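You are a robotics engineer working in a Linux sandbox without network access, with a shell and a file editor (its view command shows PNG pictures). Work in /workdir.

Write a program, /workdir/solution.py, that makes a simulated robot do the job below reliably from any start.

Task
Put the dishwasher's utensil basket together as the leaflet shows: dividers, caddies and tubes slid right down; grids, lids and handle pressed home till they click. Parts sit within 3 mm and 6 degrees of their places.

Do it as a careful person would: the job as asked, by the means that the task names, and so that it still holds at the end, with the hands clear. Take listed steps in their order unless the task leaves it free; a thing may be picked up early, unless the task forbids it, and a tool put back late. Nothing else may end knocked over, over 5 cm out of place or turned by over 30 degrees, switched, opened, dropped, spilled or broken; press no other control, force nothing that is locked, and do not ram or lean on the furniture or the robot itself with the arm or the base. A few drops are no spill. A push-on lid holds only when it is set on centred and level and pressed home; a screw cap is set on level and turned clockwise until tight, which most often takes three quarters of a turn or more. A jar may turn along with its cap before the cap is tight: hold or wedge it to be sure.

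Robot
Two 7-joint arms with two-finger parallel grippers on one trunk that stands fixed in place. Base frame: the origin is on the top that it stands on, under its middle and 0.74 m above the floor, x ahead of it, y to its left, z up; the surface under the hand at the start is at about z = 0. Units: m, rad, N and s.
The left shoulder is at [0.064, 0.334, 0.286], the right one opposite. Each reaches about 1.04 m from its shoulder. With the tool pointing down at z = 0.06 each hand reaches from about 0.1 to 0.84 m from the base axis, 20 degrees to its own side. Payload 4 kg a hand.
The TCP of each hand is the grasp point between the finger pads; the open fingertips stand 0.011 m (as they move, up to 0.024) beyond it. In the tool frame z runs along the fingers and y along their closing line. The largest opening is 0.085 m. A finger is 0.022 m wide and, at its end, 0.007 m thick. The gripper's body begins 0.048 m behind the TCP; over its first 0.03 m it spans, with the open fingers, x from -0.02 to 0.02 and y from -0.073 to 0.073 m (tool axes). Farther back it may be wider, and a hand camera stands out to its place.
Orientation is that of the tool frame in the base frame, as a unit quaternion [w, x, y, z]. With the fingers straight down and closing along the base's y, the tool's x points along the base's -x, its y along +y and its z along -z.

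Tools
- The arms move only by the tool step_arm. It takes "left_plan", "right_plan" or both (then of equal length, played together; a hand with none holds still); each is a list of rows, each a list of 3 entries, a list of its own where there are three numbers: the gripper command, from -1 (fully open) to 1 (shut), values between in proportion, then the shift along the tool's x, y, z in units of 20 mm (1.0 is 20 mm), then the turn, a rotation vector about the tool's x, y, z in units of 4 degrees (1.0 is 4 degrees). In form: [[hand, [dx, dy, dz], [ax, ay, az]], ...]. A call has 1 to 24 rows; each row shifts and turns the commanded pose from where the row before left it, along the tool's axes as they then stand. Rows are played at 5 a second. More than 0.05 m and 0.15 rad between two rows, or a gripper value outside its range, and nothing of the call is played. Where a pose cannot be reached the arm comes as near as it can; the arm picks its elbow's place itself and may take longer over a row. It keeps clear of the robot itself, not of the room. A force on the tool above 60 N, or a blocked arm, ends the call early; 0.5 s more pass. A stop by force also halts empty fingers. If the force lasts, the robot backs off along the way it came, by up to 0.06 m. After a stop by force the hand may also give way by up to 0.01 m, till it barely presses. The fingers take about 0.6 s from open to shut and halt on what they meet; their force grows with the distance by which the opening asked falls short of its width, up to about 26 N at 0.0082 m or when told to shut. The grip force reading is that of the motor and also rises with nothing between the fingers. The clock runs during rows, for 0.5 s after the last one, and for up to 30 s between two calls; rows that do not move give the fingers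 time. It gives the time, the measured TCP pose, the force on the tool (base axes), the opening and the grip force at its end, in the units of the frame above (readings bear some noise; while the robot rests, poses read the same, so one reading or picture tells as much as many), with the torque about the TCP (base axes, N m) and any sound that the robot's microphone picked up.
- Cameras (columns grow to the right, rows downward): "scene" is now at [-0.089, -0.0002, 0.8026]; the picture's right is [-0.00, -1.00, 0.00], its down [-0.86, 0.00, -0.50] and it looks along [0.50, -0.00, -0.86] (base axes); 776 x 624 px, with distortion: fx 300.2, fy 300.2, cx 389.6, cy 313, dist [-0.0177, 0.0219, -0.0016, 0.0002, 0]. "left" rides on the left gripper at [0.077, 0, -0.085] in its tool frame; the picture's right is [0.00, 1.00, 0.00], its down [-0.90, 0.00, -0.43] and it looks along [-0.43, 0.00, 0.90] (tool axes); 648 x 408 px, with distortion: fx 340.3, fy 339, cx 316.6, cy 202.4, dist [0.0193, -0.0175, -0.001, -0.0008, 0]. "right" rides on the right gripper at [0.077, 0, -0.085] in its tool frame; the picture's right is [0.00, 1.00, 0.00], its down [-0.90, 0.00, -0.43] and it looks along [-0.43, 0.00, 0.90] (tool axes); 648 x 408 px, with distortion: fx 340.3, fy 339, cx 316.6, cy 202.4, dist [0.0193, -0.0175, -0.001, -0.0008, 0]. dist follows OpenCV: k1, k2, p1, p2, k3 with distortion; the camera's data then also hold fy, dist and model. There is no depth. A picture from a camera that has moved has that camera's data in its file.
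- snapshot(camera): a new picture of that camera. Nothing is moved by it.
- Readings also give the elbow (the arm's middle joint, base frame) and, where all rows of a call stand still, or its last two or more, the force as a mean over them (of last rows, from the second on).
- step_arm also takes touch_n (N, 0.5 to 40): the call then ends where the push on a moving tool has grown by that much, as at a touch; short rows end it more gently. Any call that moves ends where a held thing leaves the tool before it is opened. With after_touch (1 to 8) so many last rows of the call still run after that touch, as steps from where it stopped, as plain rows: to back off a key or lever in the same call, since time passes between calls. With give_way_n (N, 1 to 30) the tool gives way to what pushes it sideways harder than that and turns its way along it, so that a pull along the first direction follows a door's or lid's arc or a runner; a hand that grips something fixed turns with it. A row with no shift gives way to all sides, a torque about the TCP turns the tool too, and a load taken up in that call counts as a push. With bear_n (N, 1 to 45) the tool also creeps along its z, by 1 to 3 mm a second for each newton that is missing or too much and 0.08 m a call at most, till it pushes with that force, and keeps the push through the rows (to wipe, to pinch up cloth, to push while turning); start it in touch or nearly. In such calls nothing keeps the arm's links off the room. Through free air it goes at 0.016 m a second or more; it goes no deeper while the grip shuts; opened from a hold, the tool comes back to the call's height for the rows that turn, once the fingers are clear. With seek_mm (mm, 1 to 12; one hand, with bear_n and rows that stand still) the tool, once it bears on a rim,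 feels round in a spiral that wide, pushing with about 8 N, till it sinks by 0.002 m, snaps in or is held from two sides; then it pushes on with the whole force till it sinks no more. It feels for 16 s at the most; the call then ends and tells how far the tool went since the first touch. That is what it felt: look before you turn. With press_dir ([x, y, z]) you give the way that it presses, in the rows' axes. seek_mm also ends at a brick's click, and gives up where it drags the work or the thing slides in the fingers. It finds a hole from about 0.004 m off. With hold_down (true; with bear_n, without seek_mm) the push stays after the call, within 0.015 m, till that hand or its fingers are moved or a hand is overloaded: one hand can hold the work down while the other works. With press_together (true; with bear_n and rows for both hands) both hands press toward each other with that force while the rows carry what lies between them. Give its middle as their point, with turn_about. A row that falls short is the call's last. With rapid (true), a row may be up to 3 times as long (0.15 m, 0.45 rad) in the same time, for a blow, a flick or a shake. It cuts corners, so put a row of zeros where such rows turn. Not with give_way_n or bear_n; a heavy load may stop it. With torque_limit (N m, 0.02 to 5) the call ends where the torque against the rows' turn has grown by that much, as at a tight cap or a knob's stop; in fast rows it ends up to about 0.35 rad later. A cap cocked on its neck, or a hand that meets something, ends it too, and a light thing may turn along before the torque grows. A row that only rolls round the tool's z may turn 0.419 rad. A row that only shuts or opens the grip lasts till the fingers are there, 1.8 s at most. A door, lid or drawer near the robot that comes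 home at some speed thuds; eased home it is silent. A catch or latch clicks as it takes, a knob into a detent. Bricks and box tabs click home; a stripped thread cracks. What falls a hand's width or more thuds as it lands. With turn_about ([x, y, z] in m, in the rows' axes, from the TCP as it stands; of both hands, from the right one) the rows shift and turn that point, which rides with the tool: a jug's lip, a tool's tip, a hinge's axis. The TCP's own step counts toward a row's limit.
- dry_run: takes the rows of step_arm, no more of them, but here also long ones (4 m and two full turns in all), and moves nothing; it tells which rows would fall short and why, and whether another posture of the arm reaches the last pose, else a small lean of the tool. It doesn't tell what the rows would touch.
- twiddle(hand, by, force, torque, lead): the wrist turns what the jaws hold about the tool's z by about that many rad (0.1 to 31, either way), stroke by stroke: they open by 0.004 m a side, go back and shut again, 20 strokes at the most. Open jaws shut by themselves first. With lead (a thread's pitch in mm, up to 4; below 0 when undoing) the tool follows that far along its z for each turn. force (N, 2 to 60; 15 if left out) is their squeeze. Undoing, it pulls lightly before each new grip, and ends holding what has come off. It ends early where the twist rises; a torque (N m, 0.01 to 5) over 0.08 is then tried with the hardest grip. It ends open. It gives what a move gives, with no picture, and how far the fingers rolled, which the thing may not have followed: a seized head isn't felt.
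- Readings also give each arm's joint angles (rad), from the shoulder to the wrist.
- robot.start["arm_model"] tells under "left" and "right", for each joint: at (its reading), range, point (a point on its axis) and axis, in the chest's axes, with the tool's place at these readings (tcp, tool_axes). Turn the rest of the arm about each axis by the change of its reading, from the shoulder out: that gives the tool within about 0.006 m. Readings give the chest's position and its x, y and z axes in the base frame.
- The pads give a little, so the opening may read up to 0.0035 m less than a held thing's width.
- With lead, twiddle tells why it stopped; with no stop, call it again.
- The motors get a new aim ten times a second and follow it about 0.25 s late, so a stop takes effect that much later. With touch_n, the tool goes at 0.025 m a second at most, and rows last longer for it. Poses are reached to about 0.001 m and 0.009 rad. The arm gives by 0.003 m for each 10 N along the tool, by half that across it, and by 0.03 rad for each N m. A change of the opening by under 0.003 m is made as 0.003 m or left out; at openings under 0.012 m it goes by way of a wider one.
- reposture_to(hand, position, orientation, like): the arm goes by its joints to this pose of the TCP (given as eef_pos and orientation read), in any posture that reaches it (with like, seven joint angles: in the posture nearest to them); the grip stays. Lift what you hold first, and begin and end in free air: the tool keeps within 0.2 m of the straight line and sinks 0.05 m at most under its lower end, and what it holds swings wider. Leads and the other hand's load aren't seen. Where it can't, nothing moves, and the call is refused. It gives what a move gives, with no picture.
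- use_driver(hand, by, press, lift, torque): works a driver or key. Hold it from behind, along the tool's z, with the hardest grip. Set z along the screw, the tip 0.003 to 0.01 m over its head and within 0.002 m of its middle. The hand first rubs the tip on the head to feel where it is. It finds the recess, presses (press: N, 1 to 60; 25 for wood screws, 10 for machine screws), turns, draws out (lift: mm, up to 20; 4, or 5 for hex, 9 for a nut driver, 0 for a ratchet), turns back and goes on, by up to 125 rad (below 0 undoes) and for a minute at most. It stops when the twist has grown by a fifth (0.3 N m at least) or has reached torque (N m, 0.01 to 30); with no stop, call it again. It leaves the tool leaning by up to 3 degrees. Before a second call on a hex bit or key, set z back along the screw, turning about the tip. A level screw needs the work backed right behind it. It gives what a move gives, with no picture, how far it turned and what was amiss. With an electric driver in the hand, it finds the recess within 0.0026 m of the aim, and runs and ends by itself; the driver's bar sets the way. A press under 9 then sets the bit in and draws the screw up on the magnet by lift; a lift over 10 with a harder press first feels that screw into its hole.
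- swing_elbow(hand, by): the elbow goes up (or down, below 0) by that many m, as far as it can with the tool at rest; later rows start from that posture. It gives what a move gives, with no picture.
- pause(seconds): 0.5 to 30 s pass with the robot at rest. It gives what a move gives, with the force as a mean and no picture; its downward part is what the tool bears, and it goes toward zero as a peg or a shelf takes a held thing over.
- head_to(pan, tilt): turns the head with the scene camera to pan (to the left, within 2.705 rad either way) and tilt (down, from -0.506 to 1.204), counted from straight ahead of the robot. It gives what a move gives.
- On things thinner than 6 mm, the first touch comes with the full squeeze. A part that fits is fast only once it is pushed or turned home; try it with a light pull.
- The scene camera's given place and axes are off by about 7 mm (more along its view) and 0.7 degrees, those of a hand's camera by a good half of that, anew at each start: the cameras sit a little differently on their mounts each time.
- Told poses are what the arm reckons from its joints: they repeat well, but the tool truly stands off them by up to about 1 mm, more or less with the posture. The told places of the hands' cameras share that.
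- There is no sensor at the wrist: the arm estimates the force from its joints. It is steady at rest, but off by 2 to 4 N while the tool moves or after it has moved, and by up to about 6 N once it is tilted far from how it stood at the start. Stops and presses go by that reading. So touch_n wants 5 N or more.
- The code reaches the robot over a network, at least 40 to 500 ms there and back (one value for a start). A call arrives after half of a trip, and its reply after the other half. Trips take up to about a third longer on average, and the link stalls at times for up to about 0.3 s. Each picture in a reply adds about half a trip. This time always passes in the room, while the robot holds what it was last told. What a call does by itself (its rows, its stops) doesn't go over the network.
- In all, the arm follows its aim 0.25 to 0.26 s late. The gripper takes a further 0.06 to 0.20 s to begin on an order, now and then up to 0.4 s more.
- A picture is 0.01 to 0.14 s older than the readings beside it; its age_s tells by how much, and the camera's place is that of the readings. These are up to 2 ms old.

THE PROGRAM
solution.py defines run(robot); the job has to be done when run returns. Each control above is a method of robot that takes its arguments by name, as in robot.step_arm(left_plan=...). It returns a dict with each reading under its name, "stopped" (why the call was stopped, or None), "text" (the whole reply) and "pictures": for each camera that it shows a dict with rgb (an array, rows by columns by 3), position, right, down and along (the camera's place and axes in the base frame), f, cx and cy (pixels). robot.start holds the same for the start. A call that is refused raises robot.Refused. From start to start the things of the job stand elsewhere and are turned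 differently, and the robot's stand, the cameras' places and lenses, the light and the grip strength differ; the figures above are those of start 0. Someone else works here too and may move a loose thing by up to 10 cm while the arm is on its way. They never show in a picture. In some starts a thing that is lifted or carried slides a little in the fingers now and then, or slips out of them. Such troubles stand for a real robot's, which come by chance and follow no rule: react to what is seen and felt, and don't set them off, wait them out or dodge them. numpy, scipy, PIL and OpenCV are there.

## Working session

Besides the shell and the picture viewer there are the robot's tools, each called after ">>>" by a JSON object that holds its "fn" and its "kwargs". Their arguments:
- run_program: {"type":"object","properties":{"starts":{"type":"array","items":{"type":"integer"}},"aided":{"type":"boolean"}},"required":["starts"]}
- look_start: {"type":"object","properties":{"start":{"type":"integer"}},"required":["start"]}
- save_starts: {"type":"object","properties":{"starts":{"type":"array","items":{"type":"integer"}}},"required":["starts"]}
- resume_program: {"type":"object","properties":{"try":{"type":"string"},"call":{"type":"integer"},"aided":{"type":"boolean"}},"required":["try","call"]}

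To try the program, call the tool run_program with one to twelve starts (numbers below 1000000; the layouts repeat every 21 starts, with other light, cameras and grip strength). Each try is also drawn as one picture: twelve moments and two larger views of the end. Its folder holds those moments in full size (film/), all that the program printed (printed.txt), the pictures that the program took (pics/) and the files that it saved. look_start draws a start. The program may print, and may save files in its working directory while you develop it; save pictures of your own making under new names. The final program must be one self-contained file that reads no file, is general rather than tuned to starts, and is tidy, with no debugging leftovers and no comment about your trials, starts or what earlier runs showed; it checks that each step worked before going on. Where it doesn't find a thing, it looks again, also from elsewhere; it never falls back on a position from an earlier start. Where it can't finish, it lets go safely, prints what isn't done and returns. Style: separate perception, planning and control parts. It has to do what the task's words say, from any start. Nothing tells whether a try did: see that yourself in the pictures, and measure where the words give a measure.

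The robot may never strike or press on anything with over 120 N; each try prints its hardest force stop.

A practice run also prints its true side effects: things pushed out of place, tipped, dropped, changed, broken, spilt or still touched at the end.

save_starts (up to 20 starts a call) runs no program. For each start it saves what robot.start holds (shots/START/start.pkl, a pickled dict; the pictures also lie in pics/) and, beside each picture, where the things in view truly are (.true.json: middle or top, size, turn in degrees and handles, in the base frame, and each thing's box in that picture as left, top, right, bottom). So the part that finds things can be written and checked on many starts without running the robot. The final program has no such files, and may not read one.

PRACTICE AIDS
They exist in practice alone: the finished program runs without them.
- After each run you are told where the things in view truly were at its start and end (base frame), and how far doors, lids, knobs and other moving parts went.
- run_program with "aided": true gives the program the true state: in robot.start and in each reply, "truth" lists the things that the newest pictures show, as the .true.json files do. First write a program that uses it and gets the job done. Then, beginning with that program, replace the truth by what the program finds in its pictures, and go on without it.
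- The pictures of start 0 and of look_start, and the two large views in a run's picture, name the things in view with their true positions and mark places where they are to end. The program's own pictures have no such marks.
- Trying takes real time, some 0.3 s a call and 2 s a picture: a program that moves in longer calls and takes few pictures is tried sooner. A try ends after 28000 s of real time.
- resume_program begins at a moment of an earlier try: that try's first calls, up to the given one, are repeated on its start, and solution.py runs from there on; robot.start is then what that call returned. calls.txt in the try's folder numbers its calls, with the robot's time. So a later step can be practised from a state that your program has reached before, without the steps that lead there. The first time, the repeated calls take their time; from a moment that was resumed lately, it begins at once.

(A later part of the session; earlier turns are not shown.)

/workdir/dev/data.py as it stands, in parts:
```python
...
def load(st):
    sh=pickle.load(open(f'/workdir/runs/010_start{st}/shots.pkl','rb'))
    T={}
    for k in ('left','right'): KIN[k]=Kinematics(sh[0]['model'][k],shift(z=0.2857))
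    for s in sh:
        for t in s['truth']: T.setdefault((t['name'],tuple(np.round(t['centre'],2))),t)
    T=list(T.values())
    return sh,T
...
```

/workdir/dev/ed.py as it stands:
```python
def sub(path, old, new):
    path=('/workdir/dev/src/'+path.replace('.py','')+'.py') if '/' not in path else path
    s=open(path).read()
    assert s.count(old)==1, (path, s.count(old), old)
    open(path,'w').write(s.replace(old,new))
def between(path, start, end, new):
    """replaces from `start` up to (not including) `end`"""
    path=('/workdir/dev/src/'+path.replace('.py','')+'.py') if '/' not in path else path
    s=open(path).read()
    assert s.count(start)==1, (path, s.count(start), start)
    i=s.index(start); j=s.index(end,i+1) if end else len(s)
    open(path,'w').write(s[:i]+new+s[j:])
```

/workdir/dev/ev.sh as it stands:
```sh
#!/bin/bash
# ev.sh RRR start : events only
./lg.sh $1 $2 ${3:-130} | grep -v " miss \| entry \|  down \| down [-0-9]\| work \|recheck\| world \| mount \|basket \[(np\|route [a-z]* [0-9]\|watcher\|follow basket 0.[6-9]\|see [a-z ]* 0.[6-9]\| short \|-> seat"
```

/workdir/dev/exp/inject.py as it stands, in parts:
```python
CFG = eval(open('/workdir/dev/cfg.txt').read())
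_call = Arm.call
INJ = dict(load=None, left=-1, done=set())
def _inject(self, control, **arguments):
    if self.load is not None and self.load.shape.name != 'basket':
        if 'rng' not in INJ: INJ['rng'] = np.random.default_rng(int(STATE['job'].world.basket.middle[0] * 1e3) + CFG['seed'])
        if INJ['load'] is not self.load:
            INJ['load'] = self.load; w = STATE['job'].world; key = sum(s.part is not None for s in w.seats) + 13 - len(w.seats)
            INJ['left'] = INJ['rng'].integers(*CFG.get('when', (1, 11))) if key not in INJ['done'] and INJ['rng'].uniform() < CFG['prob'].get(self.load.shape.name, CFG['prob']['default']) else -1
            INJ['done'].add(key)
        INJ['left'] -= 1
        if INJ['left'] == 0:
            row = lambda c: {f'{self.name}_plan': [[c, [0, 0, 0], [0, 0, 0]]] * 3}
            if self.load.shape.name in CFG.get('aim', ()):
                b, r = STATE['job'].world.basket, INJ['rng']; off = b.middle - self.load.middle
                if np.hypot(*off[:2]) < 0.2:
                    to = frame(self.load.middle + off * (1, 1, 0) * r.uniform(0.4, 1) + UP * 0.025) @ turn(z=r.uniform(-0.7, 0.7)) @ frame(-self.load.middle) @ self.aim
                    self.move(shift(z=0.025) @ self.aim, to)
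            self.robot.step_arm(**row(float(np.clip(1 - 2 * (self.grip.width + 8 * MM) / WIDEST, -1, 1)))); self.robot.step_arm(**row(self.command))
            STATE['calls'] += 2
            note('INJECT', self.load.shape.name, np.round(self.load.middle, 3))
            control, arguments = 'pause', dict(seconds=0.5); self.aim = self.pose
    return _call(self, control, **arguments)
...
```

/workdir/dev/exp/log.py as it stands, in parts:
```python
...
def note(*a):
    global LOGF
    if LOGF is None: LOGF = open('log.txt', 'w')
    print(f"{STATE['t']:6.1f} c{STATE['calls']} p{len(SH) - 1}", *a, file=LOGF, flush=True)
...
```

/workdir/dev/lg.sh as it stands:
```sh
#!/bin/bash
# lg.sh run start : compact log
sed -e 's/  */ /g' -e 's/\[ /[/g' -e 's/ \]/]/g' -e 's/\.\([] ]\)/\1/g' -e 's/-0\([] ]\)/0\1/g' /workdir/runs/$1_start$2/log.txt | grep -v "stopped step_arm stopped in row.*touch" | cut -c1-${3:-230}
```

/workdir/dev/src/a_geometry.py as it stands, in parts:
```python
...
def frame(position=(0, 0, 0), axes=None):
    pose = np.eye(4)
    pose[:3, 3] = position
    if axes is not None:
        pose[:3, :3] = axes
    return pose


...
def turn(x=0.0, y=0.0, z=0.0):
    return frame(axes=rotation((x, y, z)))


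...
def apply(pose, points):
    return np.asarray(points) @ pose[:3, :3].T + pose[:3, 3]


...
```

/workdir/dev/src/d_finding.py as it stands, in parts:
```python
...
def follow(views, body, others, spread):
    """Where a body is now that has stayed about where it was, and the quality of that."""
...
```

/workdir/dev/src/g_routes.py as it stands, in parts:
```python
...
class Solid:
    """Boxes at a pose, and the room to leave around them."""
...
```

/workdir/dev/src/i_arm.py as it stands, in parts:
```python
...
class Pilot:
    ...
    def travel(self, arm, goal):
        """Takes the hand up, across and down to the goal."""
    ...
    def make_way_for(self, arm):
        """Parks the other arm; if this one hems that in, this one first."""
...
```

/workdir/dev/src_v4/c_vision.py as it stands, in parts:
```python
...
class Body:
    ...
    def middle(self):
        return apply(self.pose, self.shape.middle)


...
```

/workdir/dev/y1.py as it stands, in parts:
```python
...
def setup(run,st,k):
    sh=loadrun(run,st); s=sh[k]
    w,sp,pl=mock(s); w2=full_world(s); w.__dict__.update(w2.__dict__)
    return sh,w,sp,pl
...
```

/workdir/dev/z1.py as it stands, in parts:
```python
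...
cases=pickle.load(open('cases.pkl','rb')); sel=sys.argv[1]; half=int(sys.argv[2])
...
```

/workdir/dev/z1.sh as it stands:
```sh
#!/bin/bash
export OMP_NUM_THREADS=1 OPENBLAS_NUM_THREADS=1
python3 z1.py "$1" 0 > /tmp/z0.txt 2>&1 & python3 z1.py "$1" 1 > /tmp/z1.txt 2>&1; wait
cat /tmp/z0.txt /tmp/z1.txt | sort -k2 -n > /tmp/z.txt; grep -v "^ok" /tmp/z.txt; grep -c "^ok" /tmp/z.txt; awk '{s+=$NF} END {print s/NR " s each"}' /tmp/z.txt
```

```bash
cd /workdir/dev; cat > /tmp/e.py <<'E'
import sys; sys.path.insert(0,'/workdir/dev')
from ed import *
sub('/workdir/dev/exp/inject.py','''            if self.load.shape.name in CFG.get('aim', ()):''','''            if CFG.get('to'):
                job, r = STATE['job'], INJ['rng']; b = job.world.basket; kind = CFG['to'][r.integers(len(CFG['to']))]
                place = {'in': lambda: apply(b.pose, (r.uniform(-0.07, 0.07), r.uniform(-0.02, 0.02), 0)), 'rim': lambda: apply(b.pose, (r.uniform(-0.12, 0.12), r.uniform(-0.06, 0.06), 0)),
                         'way': lambda: b.middle + r.uniform(0.2, 1) * (INJ['from'] - b.middle) + r.normal(0, 0.02, 3), 'mast': lambda: np.array([r.uniform(0.1, 0.16), r.uniform(-0.15, 0.2), 0])}[kind]()
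                to = frame((*place[:2], 0.14 + self.load.middle[2] - Solid(self.load.pose, self.load.shape.bounds).low[2])) @ turn(z=r.uniform(-0.6, 0.6)) @ frame(-self.load.middle) @ self.aim
                with suppress(Trouble): job.pilot.make_way_for(self); job.pilot.travel(self, to)
                note('INJECT at', kind)
                if self.load is None: return _call(self, 'pause', seconds=0.5)
            elif self.load.shape.name in CFG.get('aim', ()):''')
sub('/workdir/dev/exp/inject.py','''            INJ['load'] = self.load; w''','''            INJ['from'] = self.load.middle; INJ['load'] = self.load; w''')
E
python3 /tmp/e.py; echo "dict(seed=3, prob=dict(default=1.0), until='spoon grid', when=(3,4), to=('in','in','rim','way','way','mast'))" > cfg.txt; python3 build.py exp/log.py exp/inject.py
```

```text
2846 lines
```

>>> {"fn": "run_program", "kwargs": {"starts": [24,25,26,27,28,29], "aided": true}}

```text
start 24: the program ran to its end; ended at 613 s after 262 calls; force stops 0; side effects: none; picture: runs/024_start24/film.png
truly, at the start (base frame, m): utensil basket middle [0.427, 0.164, 0.05], turned -79.0 degrees; basket divider middle [0.388, 0.52, 0.052], turned -89.0 degrees; side caddy middle [0.29, 0.625, 0.035], turned -34.0 degrees; chopstick tube middle [0.456, -0.14, 0.044], turned -180.0 degrees; basket divider middle [0.389, 0.445, 0.052], turned -89.0 degrees; side caddy middle [0.224, 0.37, 0.039], turned 143.0 degrees; chopstick tube middle [0.456, -0.22, 0.044], turned -180.0 degrees; caddy lid middle [0.36, -0.18, 0.017], turned -90.0 degrees; fork grid middle [0.245, -0.102, 0.017], turned -90.0 degrees; spoon grid middle [0.245, -0.18, 0.017], turned -90.0 degrees; caddy lid middle [0.36, -0.258, 0.017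], turned -90.0 degrees; fork grid middle [0.245, -0.258, 0.017], turned -90.0 degrees; spoon grid middle [0.37, -0.102, 0.017], turned -90.0 degrees; basket handle middle [0.391, 0.369, 0.082], turned -89.0 degrees; utensil basket leaflet middle [0.637, 0.152, 0.133], turned -92.0 degrees; grid tray middle [0.34, -0.18, 0.006], turned -90.0 degrees
truly, at the end (base frame, m): utensil basket middle [0.378, 0.154, 0.05], turned -78.0 degrees; basket divider middle [0.392, 0.103, 0.052], turned -78.0 degrees; side caddy middle [0.29, 0.625, 0.035], turned -34.0 degrees; chopstick tube middle [0.456, -0.14, 0.044], turned -180.0 degrees; basket divider middle [0.371, 0.206, 0.052], turned -78.0 degrees; side caddy middle [0.224, 0.37, 0.039], turned 143.0 degrees; chopstick tube middle [0.456, -0.22, 0.044], turned -180.0 degrees; caddy lid middle [0.36, -0.18, 0.017], turned -90.0 degrees; fork grid middle [0.245, -0.102, 0.017], turned -90.0 degrees; spoon grid middle [0.245, -0.18, 0.017], turned -90.0 degrees; caddy lid middle [0.36, -0.258, 0.017], turned -90.0 degrees; fork grid middle [0.245, -0.258, 0.017], turned -90.0 degrees; spoon grid middle [0.37, -0.102, 0.017], turned -90.0 degrees; basket handle middle [0.391, 0.369, 0.082], turned -89.0 degrees; checked napkin middle [0.13, -0.519, 0.017], its own corners [[0.077, -0.516, 0.025], [0.139, -0.607, 0.003], [0.106, -0.561, 0.032], [0.07, -0.408, 0.003]], 19% lying open; divider tray middle [0.329, 0.444, 0.012], turned -89.0 degrees
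Not done: spoon grid, spoon grid, fork grid, fork grid, caddy, caddy, caddy lid, caddy lid, tube, tube, handle

start 25: the program ran to its end; ended at 863 s after 338 calls; force stops 0; side effects: none; picture: runs/024_start25/film.png
truly, at the start (base frame, m): utensil basket middle [0.428, 0.142, 0.05], turned -89.0 degrees; basket divider middle [0.402, 0.513, 0.052], turned -86.0 degrees; side caddy middle [0.29, 0.507, 0.039], turned 127.0 degrees; chopstick tube middle [0.456, -0.14, 0.044], turned -180.0 degrees; basket divider middle [0.407, 0.438, 0.052], turned -86.0 degrees; side caddy middle [0.325, 0.359, 0.039], turned -80.0 degrees; chopstick tube middle [0.456, -0.22, 0.044], turned -180.0 degrees; caddy lid middle [0.36, -0.18, 0.017], turned -90.0 degrees; fork grid middle [0.177, -0.102, 0.017], turned -74.0 degrees; spoon grid middle [0.245, -0.18, 0.017], turned -90.0 degrees; caddy lid middle [0.36, -0.258, 0.017], turned -90.0 degrees; fork grid middle [0.245, -0.258, 0.017], turned -90.0 degrees; spoon grid middle [0.37, -0.102, 0.017], turned -90.0 degrees; basket handle middle [0.413, 0.362, 0.082], turned -86.0 degrees; utensil basket leaflet middle [0.64, 0.239, 0.133], turned -90.0 degrees; grid tray middle [0.34, -0.18, 0.006], turned -90.0 degrees
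truly, at the end (base frame, m): utensil basket middle [0.4, 0.142, 0.05], turned -91.0 degrees; basket divider middle [0.403, 0.09, 0.052], turned -91.0 degrees; side caddy middle [0.29, 0.507, 0.039], turned 127.0 degrees; chopstick tube middle [0.456, -0.14, 0.044], turned -180.0 degrees; basket divider middle [0.405, 0.193, 0.052], turned 89.0 degrees; side caddy middle [0.325, 0.359, 0.039], turned -80.0 degrees; chopstick tube middle [0.456, -0.22, 0.044], turned -180.0 degrees; caddy lid middle [0.36, -0.18, 0.017], turned -90.0 degrees; fork grid middle [0.177, -0.102, 0.017], turned -74.0 degrees; spoon grid middle [0.245, -0.18, 0.017], turned -90.0 degrees; caddy lid middle [0.36, -0.258, 0.017], turned -90.0 degrees; fork grid middle [0.245, -0.258, 0.017], turned -90.0 degrees; spoon grid middle [0.37, -0.102, 0.017], turned -90.0 degrees; basket handle middle [0.413, 0.362, 0.082], turned -86.0 degrees; checked napkin middle [0.13, -0.519, 0.017], its own corners [[0.077, -0.516, 0.025], [0.139, -0.607, 0.003], [0.106, -0.561, 0.032], [0.07, -0.408, 0.003]], 19% lying open; divider tray middle [0.348, 0.434, 0.012], turned -86.0 degrees
Not done: spoon grid, spoon grid, fork grid, fork grid, caddy, caddy, caddy lid, caddy lid, tube, tube, handle

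start 26: the program ran to its end; ended at 498 s after 196 calls; force stops 0; side effects: none; picture: runs/024_start26/film.png
truly, at the start (base frame, m): utensil basket middle [0.436, 0.136, 0.05], turned -82.0 degrees; basket divider middle [0.398, 0.47, 0.052], turned -93.0 degrees; side caddy middle [0.256, 0.45, 0.039], turned 50.0 degrees; chopstick tube middle [0.456, -0.19, 0.044], turned -180.0 degrees; basket divider middle [0.394, 0.395, 0.052], turned -93.0 degrees; side caddy middle [0.247, 0.364, 0.039], turned -85.0 degrees; chopstick tube middle [0.456, -0.27, 0.044], turned -180.0 degrees; caddy lid middle [0.36, -0.23, 0.017], turned -90.0 degrees; fork grid middle [0.143, -0.153, 0.013], turned 164.0 degrees; spoon grid middle [0.245, -0.23, 0.017], turned -90.0 degrees; caddy lid middle [0.36, -0.308, 0.017], turned -90.0 degrees; fork grid middle [0.245, -0.308, 0.017], turned -90.0 degrees; spoon grid middle [0.37, -0.152, 0.017], turned -90.0 degrees; basket handle middle [0.389, 0.319, 0.082], turned -93.0 degrees; utensil basket leaflet middle [0.612, 0.052, 0.133], turned -90.0 degrees; grid tray middle [0.34, -0.23, 0.006], turned -90.0 degrees
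truly, at the end (base frame, m): utensil basket middle [0.436, 0.095, 0.05], turned -83.0 degrees; basket divider middle [0.433, 0.147, 0.052], turned -83.0 degrees; side caddy middle [0.256, 0.45, 0.039], turned 50.0 degrees; chopstick tube middle [0.456, -0.19, 0.044], turned -180.0 degrees; basket divider middle [0.446, 0.044, 0.052], turned 97.0 degrees; side caddy middle [0.247, 0.364, 0.039], turned -86.0 degrees; chopstick tube middle [0.456, -0.27, 0.044], turned -180.0 degrees; caddy lid middle [0.36, -0.23, 0.017], turned -90.0 degrees; fork grid middle [0.143, -0.153, 0.013], turned 164.0 degrees; spoon grid middle [0.245, -0.23, 0.017], turned -90.0 degrees; caddy lid middle [0.36, -0.308, 0.017], turned -90.0 degrees; fork grid middle [0.245, -0.308, 0.017], turned -90.0 degrees; spoon grid middle [0.37, -0.152, 0.017], turned -90.0 degrees; basket handle middle [0.389, 0.318, 0.082], turned -93.0 degrees; checked napkin middle [0.13, -0.569, 0.017], its own corners [[0.077, -0.566, 0.025], [0.139, -0.657, 0.003], [0.106, -0.611, 0.032], [0.07, -0.458, 0.003]], 19% lying open; divider tray middle [0.334, 0.398, 0.012], turned -93.0 degrees
Not done: spoon grid, spoon grid, fork grid, fork grid, caddy, caddy, caddy lid, caddy lid, tube, tube, handle

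start 27: the program ran to its end; ended at 913 s after 340 calls; force stops 0; side effects: none; picture: runs/024_start27/film.png
truly, at the start (base frame, m): utensil basket middle [0.457, 0.126, 0.05], turned -88.0 degrees; basket divider middle [0.417, 0.51, 0.052], turned -95.0 degrees; side caddy middle [0.268, 0.503, 0.039], turned -5.0 degrees; chopstick tube middle [0.456, -0.14, 0.044], turned -180.0 degrees; basket divider middle [0.411, 0.436, 0.052], turned -95.0 degrees; side caddy middle [0.225, 0.387, 0.039], turned 71.0 degrees; chopstick tube middle [0.456, -0.22, 0.044], turned -180.0 degrees; caddy lid middle [0.36, -0.18, 0.017], turned -90.0 degrees; fork grid middle [0.245, -0.102, 0.017], turned -90.0 degrees; spoon grid middle [0.245, -0.18, 0.017], turned -90.0 degrees; caddy lid middle [0.36, -0.258, 0.017], turned -90.0 degrees; fork grid middle [0.245, -0.258, 0.017], turned -90.0 degrees; spoon grid middle [0.37, -0.102, 0.017], turned -90.0 degrees; basket handle middle [0.405, 0.36, 0.082], turned -95.0 degrees; utensil basket leaflet middle [0.64, 0.135, 0.133], turned -90.0 degrees; grid tray middle [0.34, -0.18, 0.006], turned -90.0 degrees
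truly, at the end (base frame, m): utensil basket middle [0.438, 0.114, 0.05], turned -88.0 degrees; basket divider middle [0.444, 0.062, 0.052], turned 92.0 degrees; side caddy middle [0.268, 0.503, 0.039], turned -5.0 degrees; chopstick tube middle [0.456, -0.14, 0.044], turned -180.0 degrees; basket divider middle [0.523, 0.224, 0.019], turned -180.0 degrees; side caddy middle [0.225, 0.386, 0.039], turned 71.0 degrees; chopstick tube middle [0.456, -0.22, 0.044], turned -180.0 degrees; caddy lid middle [0.36, -0.18, 0.017], turned -90.0 degrees; fork grid middle [0.245, -0.102, 0.017], turned -90.0 degrees; spoon grid middle [0.245, -0.18, 0.017], turned -90.0 degrees; caddy lid middle [0.36, -0.258, 0.017], turned -90.0 degrees; fork grid middle [0.245, -0.258, 0.017], turned -90.0 degrees; spoon grid middle [0.37, -0.102, 0.017], turned -90.0 degrees; basket handle middle [0.405, 0.359, 0.082], turned -95.0 degrees; checked napkin middle [0.13, -0.519, 0.017], its own corners [[0.077, -0.516, 0.025], [0.139, -0.607, 0.003], [0.106, -0.561, 0.032], [0.07, -0.408, 0.003]], 19% lying open; divider tray middle [0.352, 0.441, 0.012], turned -95.0 degrees
Not done: spoon grid, spoon grid, fork grid, fork grid, caddy, caddy, tube, tube, handle

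start 28: the program ran to its end; ended at 959 s after 370 calls; force stops 0; side effects: none; picture: runs/024_start28/film.png
truly, at the start (base frame, m): utensil basket middle [0.445, 0.104, 0.05], turned -91.0 degrees; basket divider middle [0.407, 0.522, 0.052], turned -95.0 degrees; side caddy middle [0.23, 0.541, 0.039], turned -154.0 degrees; chopstick tube middle [0.441, -0.202, 0.044], turned 172.0 degrees; basket divider middle [0.4, 0.447, 0.052], turned -95.0 degrees; side caddy middle [0.248, 0.378, 0.039], turned 16.0 degrees; chopstick tube middle [0.43, -0.281, 0.044], turned 172.0 degrees; caddy lid middle [0.341, -0.228, 0.017], turned -98.0 degrees; fork grid middle [0.253, -0.158, 0.017], turned 0.0 degrees; spoon grid middle [0.145, -0.208, 0.016], turned -96.0 degrees; caddy lid middle [0.33, -0.305, 0.017], turned -98.0 degrees; fork grid middle [0.216, -0.289, 0.017], turned -98.0 degrees; spoon grid middle [0.362, -0.152, 0.017], turned -98.0 degrees; basket handle middle [0.393, 0.371, 0.082], turned -95.0 degrees; utensil basket leaflet middle [0.631, 0.199, 0.133], turned -93.0 degrees; grid tray middle [0.321, -0.225, 0.006], turned -98.0 degrees
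truly, at the end (base frame, m): utensil basket middle [0.381, 0.104, 0.05], turned -92.0 degrees; basket divider middle [0.384, 0.051, 0.052], turned -92.0 degrees; side caddy middle [0.23, 0.541, 0.039], turned -154.0 degrees; chopstick tube middle [0.441, -0.202, 0.044], turned 172.0 degrees; basket divider middle [0.387, 0.156, 0.052], turned 88.0 degrees; side caddy middle [0.248, 0.379, 0.039], turned 16.0 degrees; chopstick tube middle [0.43, -0.281, 0.044], turned 172.0 degrees; caddy lid middle [0.341, -0.228, 0.017], turned -98.0 degrees; fork grid middle [0.253, -0.158, 0.017], turned 0.0 degrees; spoon grid middle [0.145, -0.208, 0.016], turned -96.0 degrees; caddy lid middle [0.33, -0.305, 0.017], turned -98.0 degrees; fork grid middle [0.216, -0.289, 0.017], turned -98.0 degrees; spoon grid middle [0.362, -0.152, 0.017], turned -98.0 degrees; basket handle middle [0.393, 0.371, 0.082], turned -95.0 degrees; checked napkin middle [0.13, -0.519, 0.017], its own corners [[0.077, -0.516, 0.025], [0.139, -0.607, 0.003], [0.106, -0.561, 0.032], [0.07, -0.408, 0.003]], 19% lying open; divider tray middle [0.34, 0.453, 0.012], turned -95.0 degrees
Not done: spoon grid, spoon grid, fork grid, fork grid, caddy, caddy, caddy lid, caddy lid, tube, tube, handle

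start 29: the program ran to its end; ended at 519 s after 209 calls; force stops 0; side effects: none; picture: runs/024_start29/film.png
truly, at the start (base frame, m): utensil basket middle [0.451, 0.161, 0.05], turned -92.0 degrees; basket divider middle [0.384, 0.519, 0.052], turned -89.0 degrees; side caddy middle [0.236, 0.495, 0.039], turned 1.0 degrees; chopstick tube middle [0.456, -0.14, 0.044], turned -180.0 degrees; basket divider middle [0.386, 0.444, 0.052], turned -89.0 degrees; side caddy middle [0.265, 0.413, 0.039], turned -130.0 degrees; chopstick tube middle [0.456, -0.22, 0.044], turned -180.0 degrees; caddy lid middle [0.36, -0.18, 0.017], turned -90.0 degrees; fork grid middle [0.245, -0.102, 0.017], turned -90.0 degrees; spoon grid middle [0.245, -0.18, 0.017], turned -90.0 degrees; caddy lid middle [0.36, -0.258, 0.017], turned -90.0 degrees; fork grid middle [0.245, -0.258, 0.017], turned -90.0 degrees; spoon grid middle [0.37, -0.102, 0.017], turned -90.0 degrees; basket handle middle [0.388, 0.368, 0.082], turned -89.0 degrees; grid tray middle [0.34, -0.18, 0.006], turned -90.0 degrees; utensil basket leaflet middle [0.63, 0.224, 0.133], turned -89.0 degrees
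truly, at the end (base frame, m): utensil basket middle [0.452, 0.161, 0.05], turned -92.0 degrees; basket divider middle [0.457, 0.213, 0.052], turned 88.0 degrees; side caddy middle [0.236, 0.495, 0.039], turned 1.0 degrees; chopstick tube middle [0.456, -0.14, 0.044], turned -180.0 degrees; basket divider middle [0.454, 0.109, 0.052], turned -92.0 degrees; side caddy middle [0.265, 0.413, 0.039], turned -130.0 degrees; chopstick tube middle [0.456, -0.22, 0.044], turned -180.0 degrees; caddy lid middle [0.36, -0.18, 0.017], turned -90.0 degrees; fork grid middle [0.245, -0.102, 0.017], turned -90.0 degrees; spoon grid middle [0.245, -0.18, 0.017], turned -90.0 degrees; caddy lid middle [0.36, -0.258, 0.017], turned -90.0 degrees; fork grid middle [0.245, -0.258, 0.017], turned -90.0 degrees; spoon grid middle [0.37, -0.102, 0.017], turned -90.0 degrees; basket handle middle [0.387, 0.367, 0.082], turned -89.0 degrees; checked napkin middle [0.13, -0.519, 0.017], its own corners [[0.077, -0.516, 0.025], [0.139, -0.607, 0.003], [0.106, -0.561, 0.032], [0.07, -0.408, 0.003]], 19% lying open; divider tray middle [0.326, 0.442, 0.012], turned -89.0 degrees
Not done: spoon grid, spoon grid, fork grid, fork grid, caddy, caddy, caddy lid, caddy lid, tube, tube, handle
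```

```bash
cd /workdir/dev && cp -r src src_v5 && wc -l src/*
```

```text
   122 src/a_geometry.py
   241 src/b_shapes.py
   325 src/c_vision.py
   501 src/d_finding.py
    74 src/e_kinematics.py
   201 src/f_world.py
   213 src/g_routes.py
   261 src/h_ways.py
   199 src/i_arm.py
   144 src/j_scout.py
   329 src/k_fitter.py
   184 src/l_job.py
  2794 total
```

```bash
cd /workdir/dev && ./ev.sh 024 27 200 | head -120
```

```text
 153.0 c56 p17 == divider left from [0.411 0.435 0.053] seat lean 0 cost 0.0
 201.7 c68 p19 gripped 0.0029 [0 0.4 0 0 0 0]
 206.5 c71 p19 INJECT at way
 206.5 c73 p19 INJECT divider [0.528 0.313 0.26]
 210.7 c74 p19 TROUBLE the divider slipped out of the fingers
 240.6 c87 p23 seated? divider 0.22 truth[-72.6, -150.3, 27.9, -89.2] tilt 90
 240.6 c87 p23 seated? divider 0.3 truth[-75.2, -47.6, 24.3, -88.4] tilt 90
 240.6 c87 p23 tumbled divider 0.24 0.32 0.77 [0.536 0.224 0.027] 90 truth[0.0, -0.7, 0.4, 0.4] tilt 90
 240.6 c87 p23 slide basket left [-10 -10 0 0 0 0]
 269.2 c95 p24 gripped 0.0067 [-0.3 0.1 -0.5 0 0.2 -0.1]
 275.0 c100 p25 slid 0.79 [-0.1 -0.4 0.2 0 0 -0.4]
 275.0 c100 p25 == divider left from [0.417 0.509 0.053] seat lean 0 cost 0.0
 289.8 c110 p26 gripped 0.0029 [0.1 0.3 -0.4 0.2 0.2 -0.1]
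 342.9 c143 p36 seat 0.77 [0.1 0.2 0 0.2 0 -0.1] truth[-0.4, -0.7, -0.1, -0.2] tilt 0
 342.9 c143 p36 TROUBLE no hand gets at the divider
 379.0 c157 p40 slide basket left [-10 0 0 0 0 0]
 403.6 c165 p41 gripped 0.0067 [-0.3 0 -0.2 0.2 0.1 0.1]
 408.9 c170 p42 slid 0.78 [-0.4 -0.3 0.3 0 0 -0.1]
 408.9 c170 p42 TROUBLE no hand gets at the divider
 434.4 c183 p46 TROUBLE no hand gets at the divider
 471.9 c195 p50 TROUBLE no hand gets at the divider
 505.6 c207 p54 TROUBLE no hand gets at the divider
 543.9 c219 p58 TROUBLE no hand gets at the divider
 581.5 c231 p62 TROUBLE no hand gets at the divider
 614.0 c243 p66 TROUBLE no hand gets at the divider
 652.8 c255 p70 TROUBLE no hand gets at the divider
 690.7 c267 p74 TROUBLE no hand gets at the divider
 723.9 c279 p78 TROUBLE no hand gets at the divider
 761.0 c291 p82 TROUBLE no hand gets at the divider
 794.5 c303 p86 TROUBLE no hand gets at the divider
 833.5 c315 p90 TROUBLE no hand gets at the divider
 870.7 c327 p94 TROUBLE no hand gets at the divider
 904.0 c339 p98 GIVEN UP a divider could not be put in
 913.3 c340 p98 cpu 135
```

```bash
cd /workdir/dev && cat src/a_geometry.py src/b_shapes.py
```

```text
from contextlib import contextmanager, suppress
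from copy import copy
from dataclasses import dataclass, replace
from functools import cached_property, lru_cache
from itertools import islice, product, takewhile

import cv2
import numpy as np
from scipy.spatial import ConvexHull
from scipy.spatial.transform import Rotation

MM = 0.001
DEG = np.pi / 180
UP = np.array([0.0, 0.0, 1.0])


# ======================================================================
# Geometry
# ======================================================================

def rotation(vector):
    return cv2.Rodrigues(np.asarray(vector, float))[0]


def rotation_vector(matrix):
    return Rotation.from_matrix(matrix[:3, :3]).as_rotvec()


def frame(position=(0, 0, 0), axes=None):
    pose = np.eye(4)
    pose[:3, 3] = position
    if axes is not None:
        pose[:3, :3] = axes
    return pose


def shift(x=0.0, y=0.0, z=0.0):
    return frame((x, y, z))


def turn(x=0.0, y=0.0, z=0.0):
    return frame(axes=rotation((x, y, z)))


def inverse(pose):
    return np.linalg.inv(pose)


def apply(pose, points):
    return np.asarray(points) @ pose[:3, :3].T + pose[:3, 3]


def nudge(pose, twist):
    """The pose shifted and turned about its own origin, along the outer axes."""
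    return frame(pose[:3, 3] + twist[:3], rotation(twist[3:]) @ pose[:3, :3])


def twist_between(start, end):
    return np.r_[end[:3, 3] - start[:3, 3], rotation_vector(end[:3, :3] @ start[:3, :3].T)]


def gap_between(start, end):
    twist = twist_between(start, end)
    return np.linalg.norm(twist[:3]), np.linalg.norm(twist[3:])


def heading(pose):
    return np.arctan2(pose[1, 0], pose[0, 0])


def levelled(pose, height=0.0):
    return shift(*pose[:2, 3], height) @ turn(z=heading(pose))


def wrap(angle):
    return (angle + np.pi) % (2 * np.pi) - np.pi


def unit(vectors):
    vectors = np.asarray(vectors, float)
    return vectors / np.maximum(np.linalg.norm(vectors, axis=-1, keepdims=True), 1e-12)


def squared_up(matrix):
    left, _, right = np.linalg.svd(matrix)
    return left @ right


def ray_spans(origin, rays, boxes):
    """Where each ray enters and leaves each box, in multiples of the ray."""
    rays = np.where(np.abs(rays) < 1e-9, 1e-9, rays).astype(np.float32)
    corners = (boxes - origin).astype(np.float32)
    enter, leave = None, None
    for axis in range(3):
        low = corners[None, :, 0, axis] / rays[:, axis, None]
        high = corners[None, :, 1, axis] / rays[:, axis, None]
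        near, far = np.minimum(low, high), np.maximum(low, high)
        enter = near if enter is None else np.maximum(enter, near)
        leave = far if leave is None else np.minimum(leave, far)
    return enter, leave


def box_distance(points, boxes):
    """Signed distance of each point from the nearest of the boxes."""
    middle, half = boxes.mean(1), (boxes[:, 1] - boxes[:, 0]) / 2
    excess = np.abs(points[:, None] - middle) - half
    outside = np.linalg.norm(np.maximum(excess, 0), axis=2)
    return (outside + np.minimum(excess.max(2), 0)).min(1)


def separation(pose, boxes, other_pose, other_boxes):
    """Least gap between two sets of boxes; below zero where they overlap."""
    own, other = pose[:3, :3], other_pose[:3, :3]
    axes = np.vstack([own.T, other.T, np.cross(own.T[:, None], other.T[None]).reshape(9, 3)])
    axes = unit(axes[np.linalg.norm(axes, axis=1) > 1e-3])
    middles = [apply(p, b.mean(1)) @ axes.T for p, b in ((pose, boxes), (other_pose, other_boxes))]
    radii = [(b[:, 1] - b[:, 0]) / 2 @ np.abs(axes @ r).T for r, b in ((own, boxes), (other, other_boxes))]
    return (np.abs(middles[0][:, None] - middles[1]) - radii[0][:, None] - radii[1]).max(2).min()


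def blend(start, end, share):
    return nudge(start, share * twist_between(start, end))
from a_geometry import *  #DEV


# ======================================================================
# Shapes of the things (mm; each stands on z = 0 of its own frame)
# ======================================================================

def block(x, y, z):
    """A box from three (low, high) spans; a single number spans both ways."""
    spans = [sorted(span) if np.ndim(span) else (-span, span) for span in (x, y, z)]
    return np.array(spans, float).T * MM


def holes(count, pitch, width, middle=0.0):
    centres = middle + (np.arange(count) - (count - 1) / 2) * pitch
    return [((centre - width / 2) * MM, (centre + width / 2) * MM) for centre in centres]


def perforated(plate, **holes_by_axis):
    """The bars that are left of a plate with rows and columns of holes."""
    bars = []
    for name, openings in holes_by_axis.items():
        axis = "xyz".index(name)
        stops = [plate[0, axis], *np.ravel(openings), plate[1, axis]]
        for low, high in zip(stops[::2], stops[1::2]):
            bars.append(plate.copy())
            bars[-1][:, axis] = low, high
    return bars


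def box_edges(boxes, spacing):
    """Points on the convex edges of a union of boxes: places, directions, face normals."""
    boxes = np.round(boxes, 6)
    cuts = [np.unique(boxes[:, :, axis]) for axis in range(3)]
    filled = np.zeros([len(cut) + 1 for cut in cuts], bool)
    for box in boxes:
        filled[tuple(slice(*np.searchsorted(cuts[a], box[:, a]) + 1) for a in range(3))] = True
    points, directions, normals = [], [], []
    axes = np.eye(3)
    for along, first, second in ((0, 1, 2), (1, 2, 0), (2, 0, 1)):
        cells = filled.transpose(first, second, along)
        around = {(1, 1): cells[:-1, :-1], (1, -1): cells[:-1, 1:],
                  (-1, 1): cells[1:, :-1], (-1, -1): cells[1:, 1:]}
        alone = sum(cell.astype(int) for cell in around.values()) == 1
        for (out_first, out_second), cell in around.items():
            change = np.diff((cell & alone).astype(int), axis=2)
            for (i, j, start), (_, _, end) in zip(np.argwhere(change > 0), np.argwhere(change < 0)):
                low, high = cuts[along][start], cuts[along][end]
                if high - low < 2.5 * MM:
                    continue
                count = max(1, int((high - low) / spacing))
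                for place in low + (np.arange(count) + 0.5) * (high - low) / count:
                    points.append(axes[along] * place + axes[first] * cuts[first][i]
                                  + axes[second] * cuts[second][j])
                    directions.append(axes[along])
                    normals.append((axes[first] * out_first, axes[second] * out_second))
    return np.array(points), np.array(directions), np.array(normals)


def box_faces(boxes, spacing):
    """Points on the outer faces of a union of boxes, with their normals."""
    points, normals = [], []
    for box in boxes:
        counts = np.maximum(1, np.round((box[1] - box[0]) / spacing)).astype(int)
        ticks = [box[0, a] + (np.arange(n) + 0.5) * (box[1, a] - box[0, a]) / n
                 for a, n in enumerate(counts)]
        for axis in range(3):
            for side in (0, 1):
                grid = np.meshgrid(*(box[side, a] if a == axis else ticks[a] for a in range(3)))
                points.append(np.stack(grid, -1).reshape(-1, 3))
                normals.append(np.tile(np.eye(3)[axis] * (2 * side - 1), (len(points[-1]), 1)))
    points, normals = np.concatenate(points), np.concatenate(normals)
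    outer = box_distance(points + 0.2 * MM * normals, boxes) > 0
    return points[outer], normals[outer]


class Shape:
    """A rigid thing: `hull` has its plates without their holes, `bars` with them."""

    def __init__(self, name, colour, plain, plates=(), spacing=4 * MM):
        self.name, self.colours, self.perforated = name, (colour,), bool(plates)
        self.pieces = []        # shapes that have been joined to it, with their poses
        self.hull = np.array([*plain, *(plate for plate, _ in plates)])
        self.bars = np.array([*plain, *(bar for plate, pattern in plates
                                        for bar in perforated(plate, **pattern))])
        self.points, self.directions, self.normals = box_edges(self.bars, spacing)
        outward = 0.3 * MM * self.normals
        self.outer = np.column_stack([box_distance(self.points + outward[:, k] - outward[:, 1 - k], self.hull) > 0
                                      for k in (0, 1)])
        self.smooth = np.zeros(len(self.points), bool)
        self.face_points, self.face_normals = box_faces(self.bars, 1.5 * spacing)
        self.measure()

    def measure(self):
        self.bounds = np.array([self.hull[:, 0].min(0), self.hull[:, 1].max(0)])
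        self.middle = self.bounds.mean(0)
        self.radius = np.linalg.norm(self.bounds[1] - self.middle)
        self.main = self.outer.all(1)       # edges of the hull, as against those of the holes
        self.outline = self.points[self.main]

    def joined(self, other, pose):
        """This shape with another one fixed to it, at a pose that is turned by right angles only."""
        whole, axes = copy(self), pose[:3, :3].T
        whole.colours, whole.pieces = tuple(dict.fromkeys(self.colours + other.colours)), [*self.pieces, (other, pose)]
        whole.add(hull=np.sort(apply(pose, other.hull), axis=1), bars=np.sort(apply(pose, other.bars), axis=1),
                  points=apply(pose, other.points), directions=other.directions @ axes,
                  normals=other.normals @ axes, outer=other.outer, smooth=other.smooth,
                  face_points=apply(pose, other.face_points), face_normals=other.face_normals @ axes)
        whole.measure()
        return whole

    def add(self, **values):
        for name, added in values.items():
            setattr(self, name, np.concatenate([getattr(self, name), added]))

    def add_rod(self, pose, radius, length, flats=(0, 0), bore=None, facets=48):
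        """Adds a rod along the pose's z axis: round, or with flats between round corners, or a pipe."""
        step = 2 * np.pi / facets
        ring = lambda angle: np.array([np.cos(angle), np.sin(angle), 0.0])
        edges, faces = [], []
        for k in range(facets):
            out, along = ring((k + 0.5) * step), ring((k + 0.5) * step + np.pi / 2)
            foot, sides = out * radius + np.sign(out) * (*flats, 0), (ring(k * step), ring((k + 1) * step))
            edges += [(foot + UP * z, UP, sides, True) for z in np.arange(4 * MM, length, 4 * MM)]
            if bore and k % 2 == 0:
                edges += [(foot + UP * length, along, (out, UP), False), (foot, along, (out, -UP), False),
                          (out * bore + UP * length, along, (-out, UP), False)]
            if k % 4 == 0:
                faces += [(foot + UP * z, out) for z in np.arange(4 * MM, length, 6 * MM)]
        points, directions, normals, smooth = map(np.array, zip(*edges))
        face_points, face_normals = map(np.array, zip(*faces))
        core = [block(*(0.985 * radius * ring(angle)[:2] + flats) / MM, (0, length / MM))
                for angle in np.radians([15, 30, 45, 60, 75])]
        core, axes = np.sort(apply(pose, core), axis=1), pose[:3, :3].T
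        self.add(hull=core, bars=core, points=apply(pose, points), directions=directions @ axes,
                 normals=normals @ axes, outer=np.ones((len(edges), 2), bool), smooth=smooth,
                 face_points=apply(pose, face_points), face_normals=face_normals @ axes)
        self.measure()
        return self


def basket_shape():
    rows, columns = holes(6, 14.86, 12.2, 52), holes(22, 8.95, 5.6)
    plates = [(block(102, 45, (0, 4)), dict(x=columns, y=holes(9, 9.23, 5.6)))]
    plain = []
    for side in (-1, 1):
        plates.append((block(102, (42 * side, 45 * side), (0, 100)), dict(x=columns, z=rows)))
        plates.append((block((99 * side, 102 * side), 45, (0, 100)), dict(y=holes(9, 8.57, 5.6), z=rows)))
        for slot in (-52, 0, 52):
            plain.append(block((slot - 5.4, slot + 5.4), (42 * side, 45 * side), (0, 100)))
            plain += [block((slot + 1.8 * k, slot + 5.4 * k), (38 * side, 42 * side), (0, 100)) for k in (-1, 1)]
        front = 52 * side
        plain.append(block((99 * side, 102 * side), 13.8, (0, 60)))
        plain.append(block((front - 13.8, front + 13.8), (-45, -42), (0, 60)))
        for k in (-1, 1):
            plain.append(block((102 * side, 109.3 * side), (11 * k, 13.8 * k), (0, 60)))
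            plain.append(block((106.5 * side, 109.3 * side), (4.3 * k, 13.8 * k), (0, 60)))
            plain.append(block((front + 11 * k, front + 13.8 * k), (-52.3, -45), (0, 60)))
            plain.append(block((front + 4.3 * k, front + 13.8 * k), (-52.3, -49.5), (0, 60)))
    return Shape("basket", "grey", plain, plates, spacing=6 * MM)


def divider_shape():
    plate = block(1.5, 41.5, (0, 96)), dict(y=holes(8, 8.67, 5.4), z=holes(6, 12.85, 9.9, 51))
    return Shape("divider", "white", [], [plate])


def handle_shape():
    plate = block(1.5, 41.5, (0, 112.3)), dict(y=holes(8, 8.77, 5.9), z=holes(7, 13.4, 10.8, 59))
    posts = [block(1.5, (28.3 * side, 38 * side), (112.3, 144)) for side in (-1, 1)]
    bar = shift(0, -38 * MM, 149 * MM) @ turn(x=-np.pi / 2)
    return Shape("handle", "dark", posts, [plate]).add_rod(bar, 4 * MM, 76 * MM, flats=(1 * MM, 3 * MM))


def caddy_shape():
    rows, columns = holes(4, 14.77, 12, 37), holes(5, 8.57, 5.4)
    plates = [(block(25, 28, (0, 4)), dict(x=columns, y=holes(5, 9.76, 6.3)))]
    for side in (-1, 1):
        plates.append((block(25, (25 * side, 28 * side), (0, 70)), dict(x=columns, z=rows)))
        plates.append((block((22 * side, 25 * side), 28, (0, 70)), dict(y=columns, z=rows)))
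    rail = [block((-29.2, -25), 4, (6, 59.5)), block((-32.3, -29.2), 10, (6, 59.5))]
    return Shape("caddy", "teal", rail, plates)


def tube_shape():
    rail = [block((-16.2, -11), 4, (6, 59.5)), block((-19.3, -16.2), 10, (6, 59.5))]
    return Shape("tube", "orange", rail).add_rod(np.eye(4), 12 * MM, 80 * MM, bore=9 * MM)


def cover_shape(name, colour, half_x, half_y, pattern):
    """A grid or lid: a plate with a fin on top and two skirts below."""
    skirts = [block(half_x - 3.7, ((half_y - 6.5) * side, (half_y - 3.5) * side), (0, 8)) for side in (-1, 1)]
    plate = block(half_x, half_y, (8, 11)), pattern
    return Shape(name, colour, [*skirts, block(16.5, 3, (11, 25.8))], [plate], spacing=3 * MM)


def tray_shape():
    rims = [block((117 * side, 120 * side), 150, (3, 12)) for side in (-1, 1)]
    rims += [block(110, (157 * side, 160 * side), (3, 12)) for side in (-1, 1)]
    return Shape("tray", "brown", [block(117, 157, (0, 4)), *rims], spacing=10 * MM)


TRAY = tray_shape()
LEAFLET = Shape("leaflet", "grey", [block((0, 1), 210, (0, 297))], spacing=10 * MM)
LEAFLET_LEAN = turn(y=30 * DEG)
BASKET = basket_shape()
DIVIDER = divider_shape()
HANDLE = handle_shape()
CADDY = caddy_shape()
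TUBE = tube_shape()
SPOON_GRID = cover_shape("spoon grid", "yellow", 23.5, 45, dict(x=holes(2, 17.9, 14.8), y=holes(4, 20, 17.3)))
FORK_GRID = cover_shape("fork grid", "blue", 23.5, 45, dict(x=holes(4, 9, 5.65), y=holes(1, 0, 75.8)))
LID = cover_shape("caddy lid", "dark", 25, 28, dict(x=holes(6, 6.5, 3.15), y=holes(6, 7.5, 4.45)))


def fingertip(opening):
    """How far the fingertips stand beyond the TCP."""
    return np.sqrt(57.5 ** 2 - (opening / 2 / MM - 5.7) ** 2) * MM - 33 * MM


def finger_boxes(opening):
    """Pads, finger backs, knuckles and links in the tool frame."""
    gap, tip = opening / 2 / MM, fingertip(opening) / MM
    boxes = []
    for side in (-1, 1):
        span = lambda inner, outer: (side * inner, side * outer)
        boxes += [block(11.3, span(gap, gap + 7.5), (tip - 38, tip)),
                  block(8, span(gap, gap + 13.5), (tip - 44, tip - 4)),
                  block(14, span(gap + 3, gap + 19), (tip - 54, tip - 39)),
                  block(14, span(gap + 3, gap + 27), (tip - 56, tip - 46)),
                  block(20, span(max(gap - 8, 3), min(gap + 38, 73)), (tip - 72, tip - 52))]
    return np.array(boxes)


def hand_boxes(opening):
    """The fingers, the gripper's body, its camera and the wrist in the tool frame."""
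    gap = opening / 2 / MM
    body = [block(19, 62 + 0.2 * gap, (-94, -66)), block(19, 54 + 0.45 * gap, (-66, -46)), block(37, 39, (-245, -97)),
            block((-54, -28), 17, (-119, -80)), block((35, 97), 15, (-126, -80)),
            block((35, 80), 48, (-167, -136)), block(48, 48, (-355, -240))]
    return np.concatenate([finger_boxes(opening), body])
```

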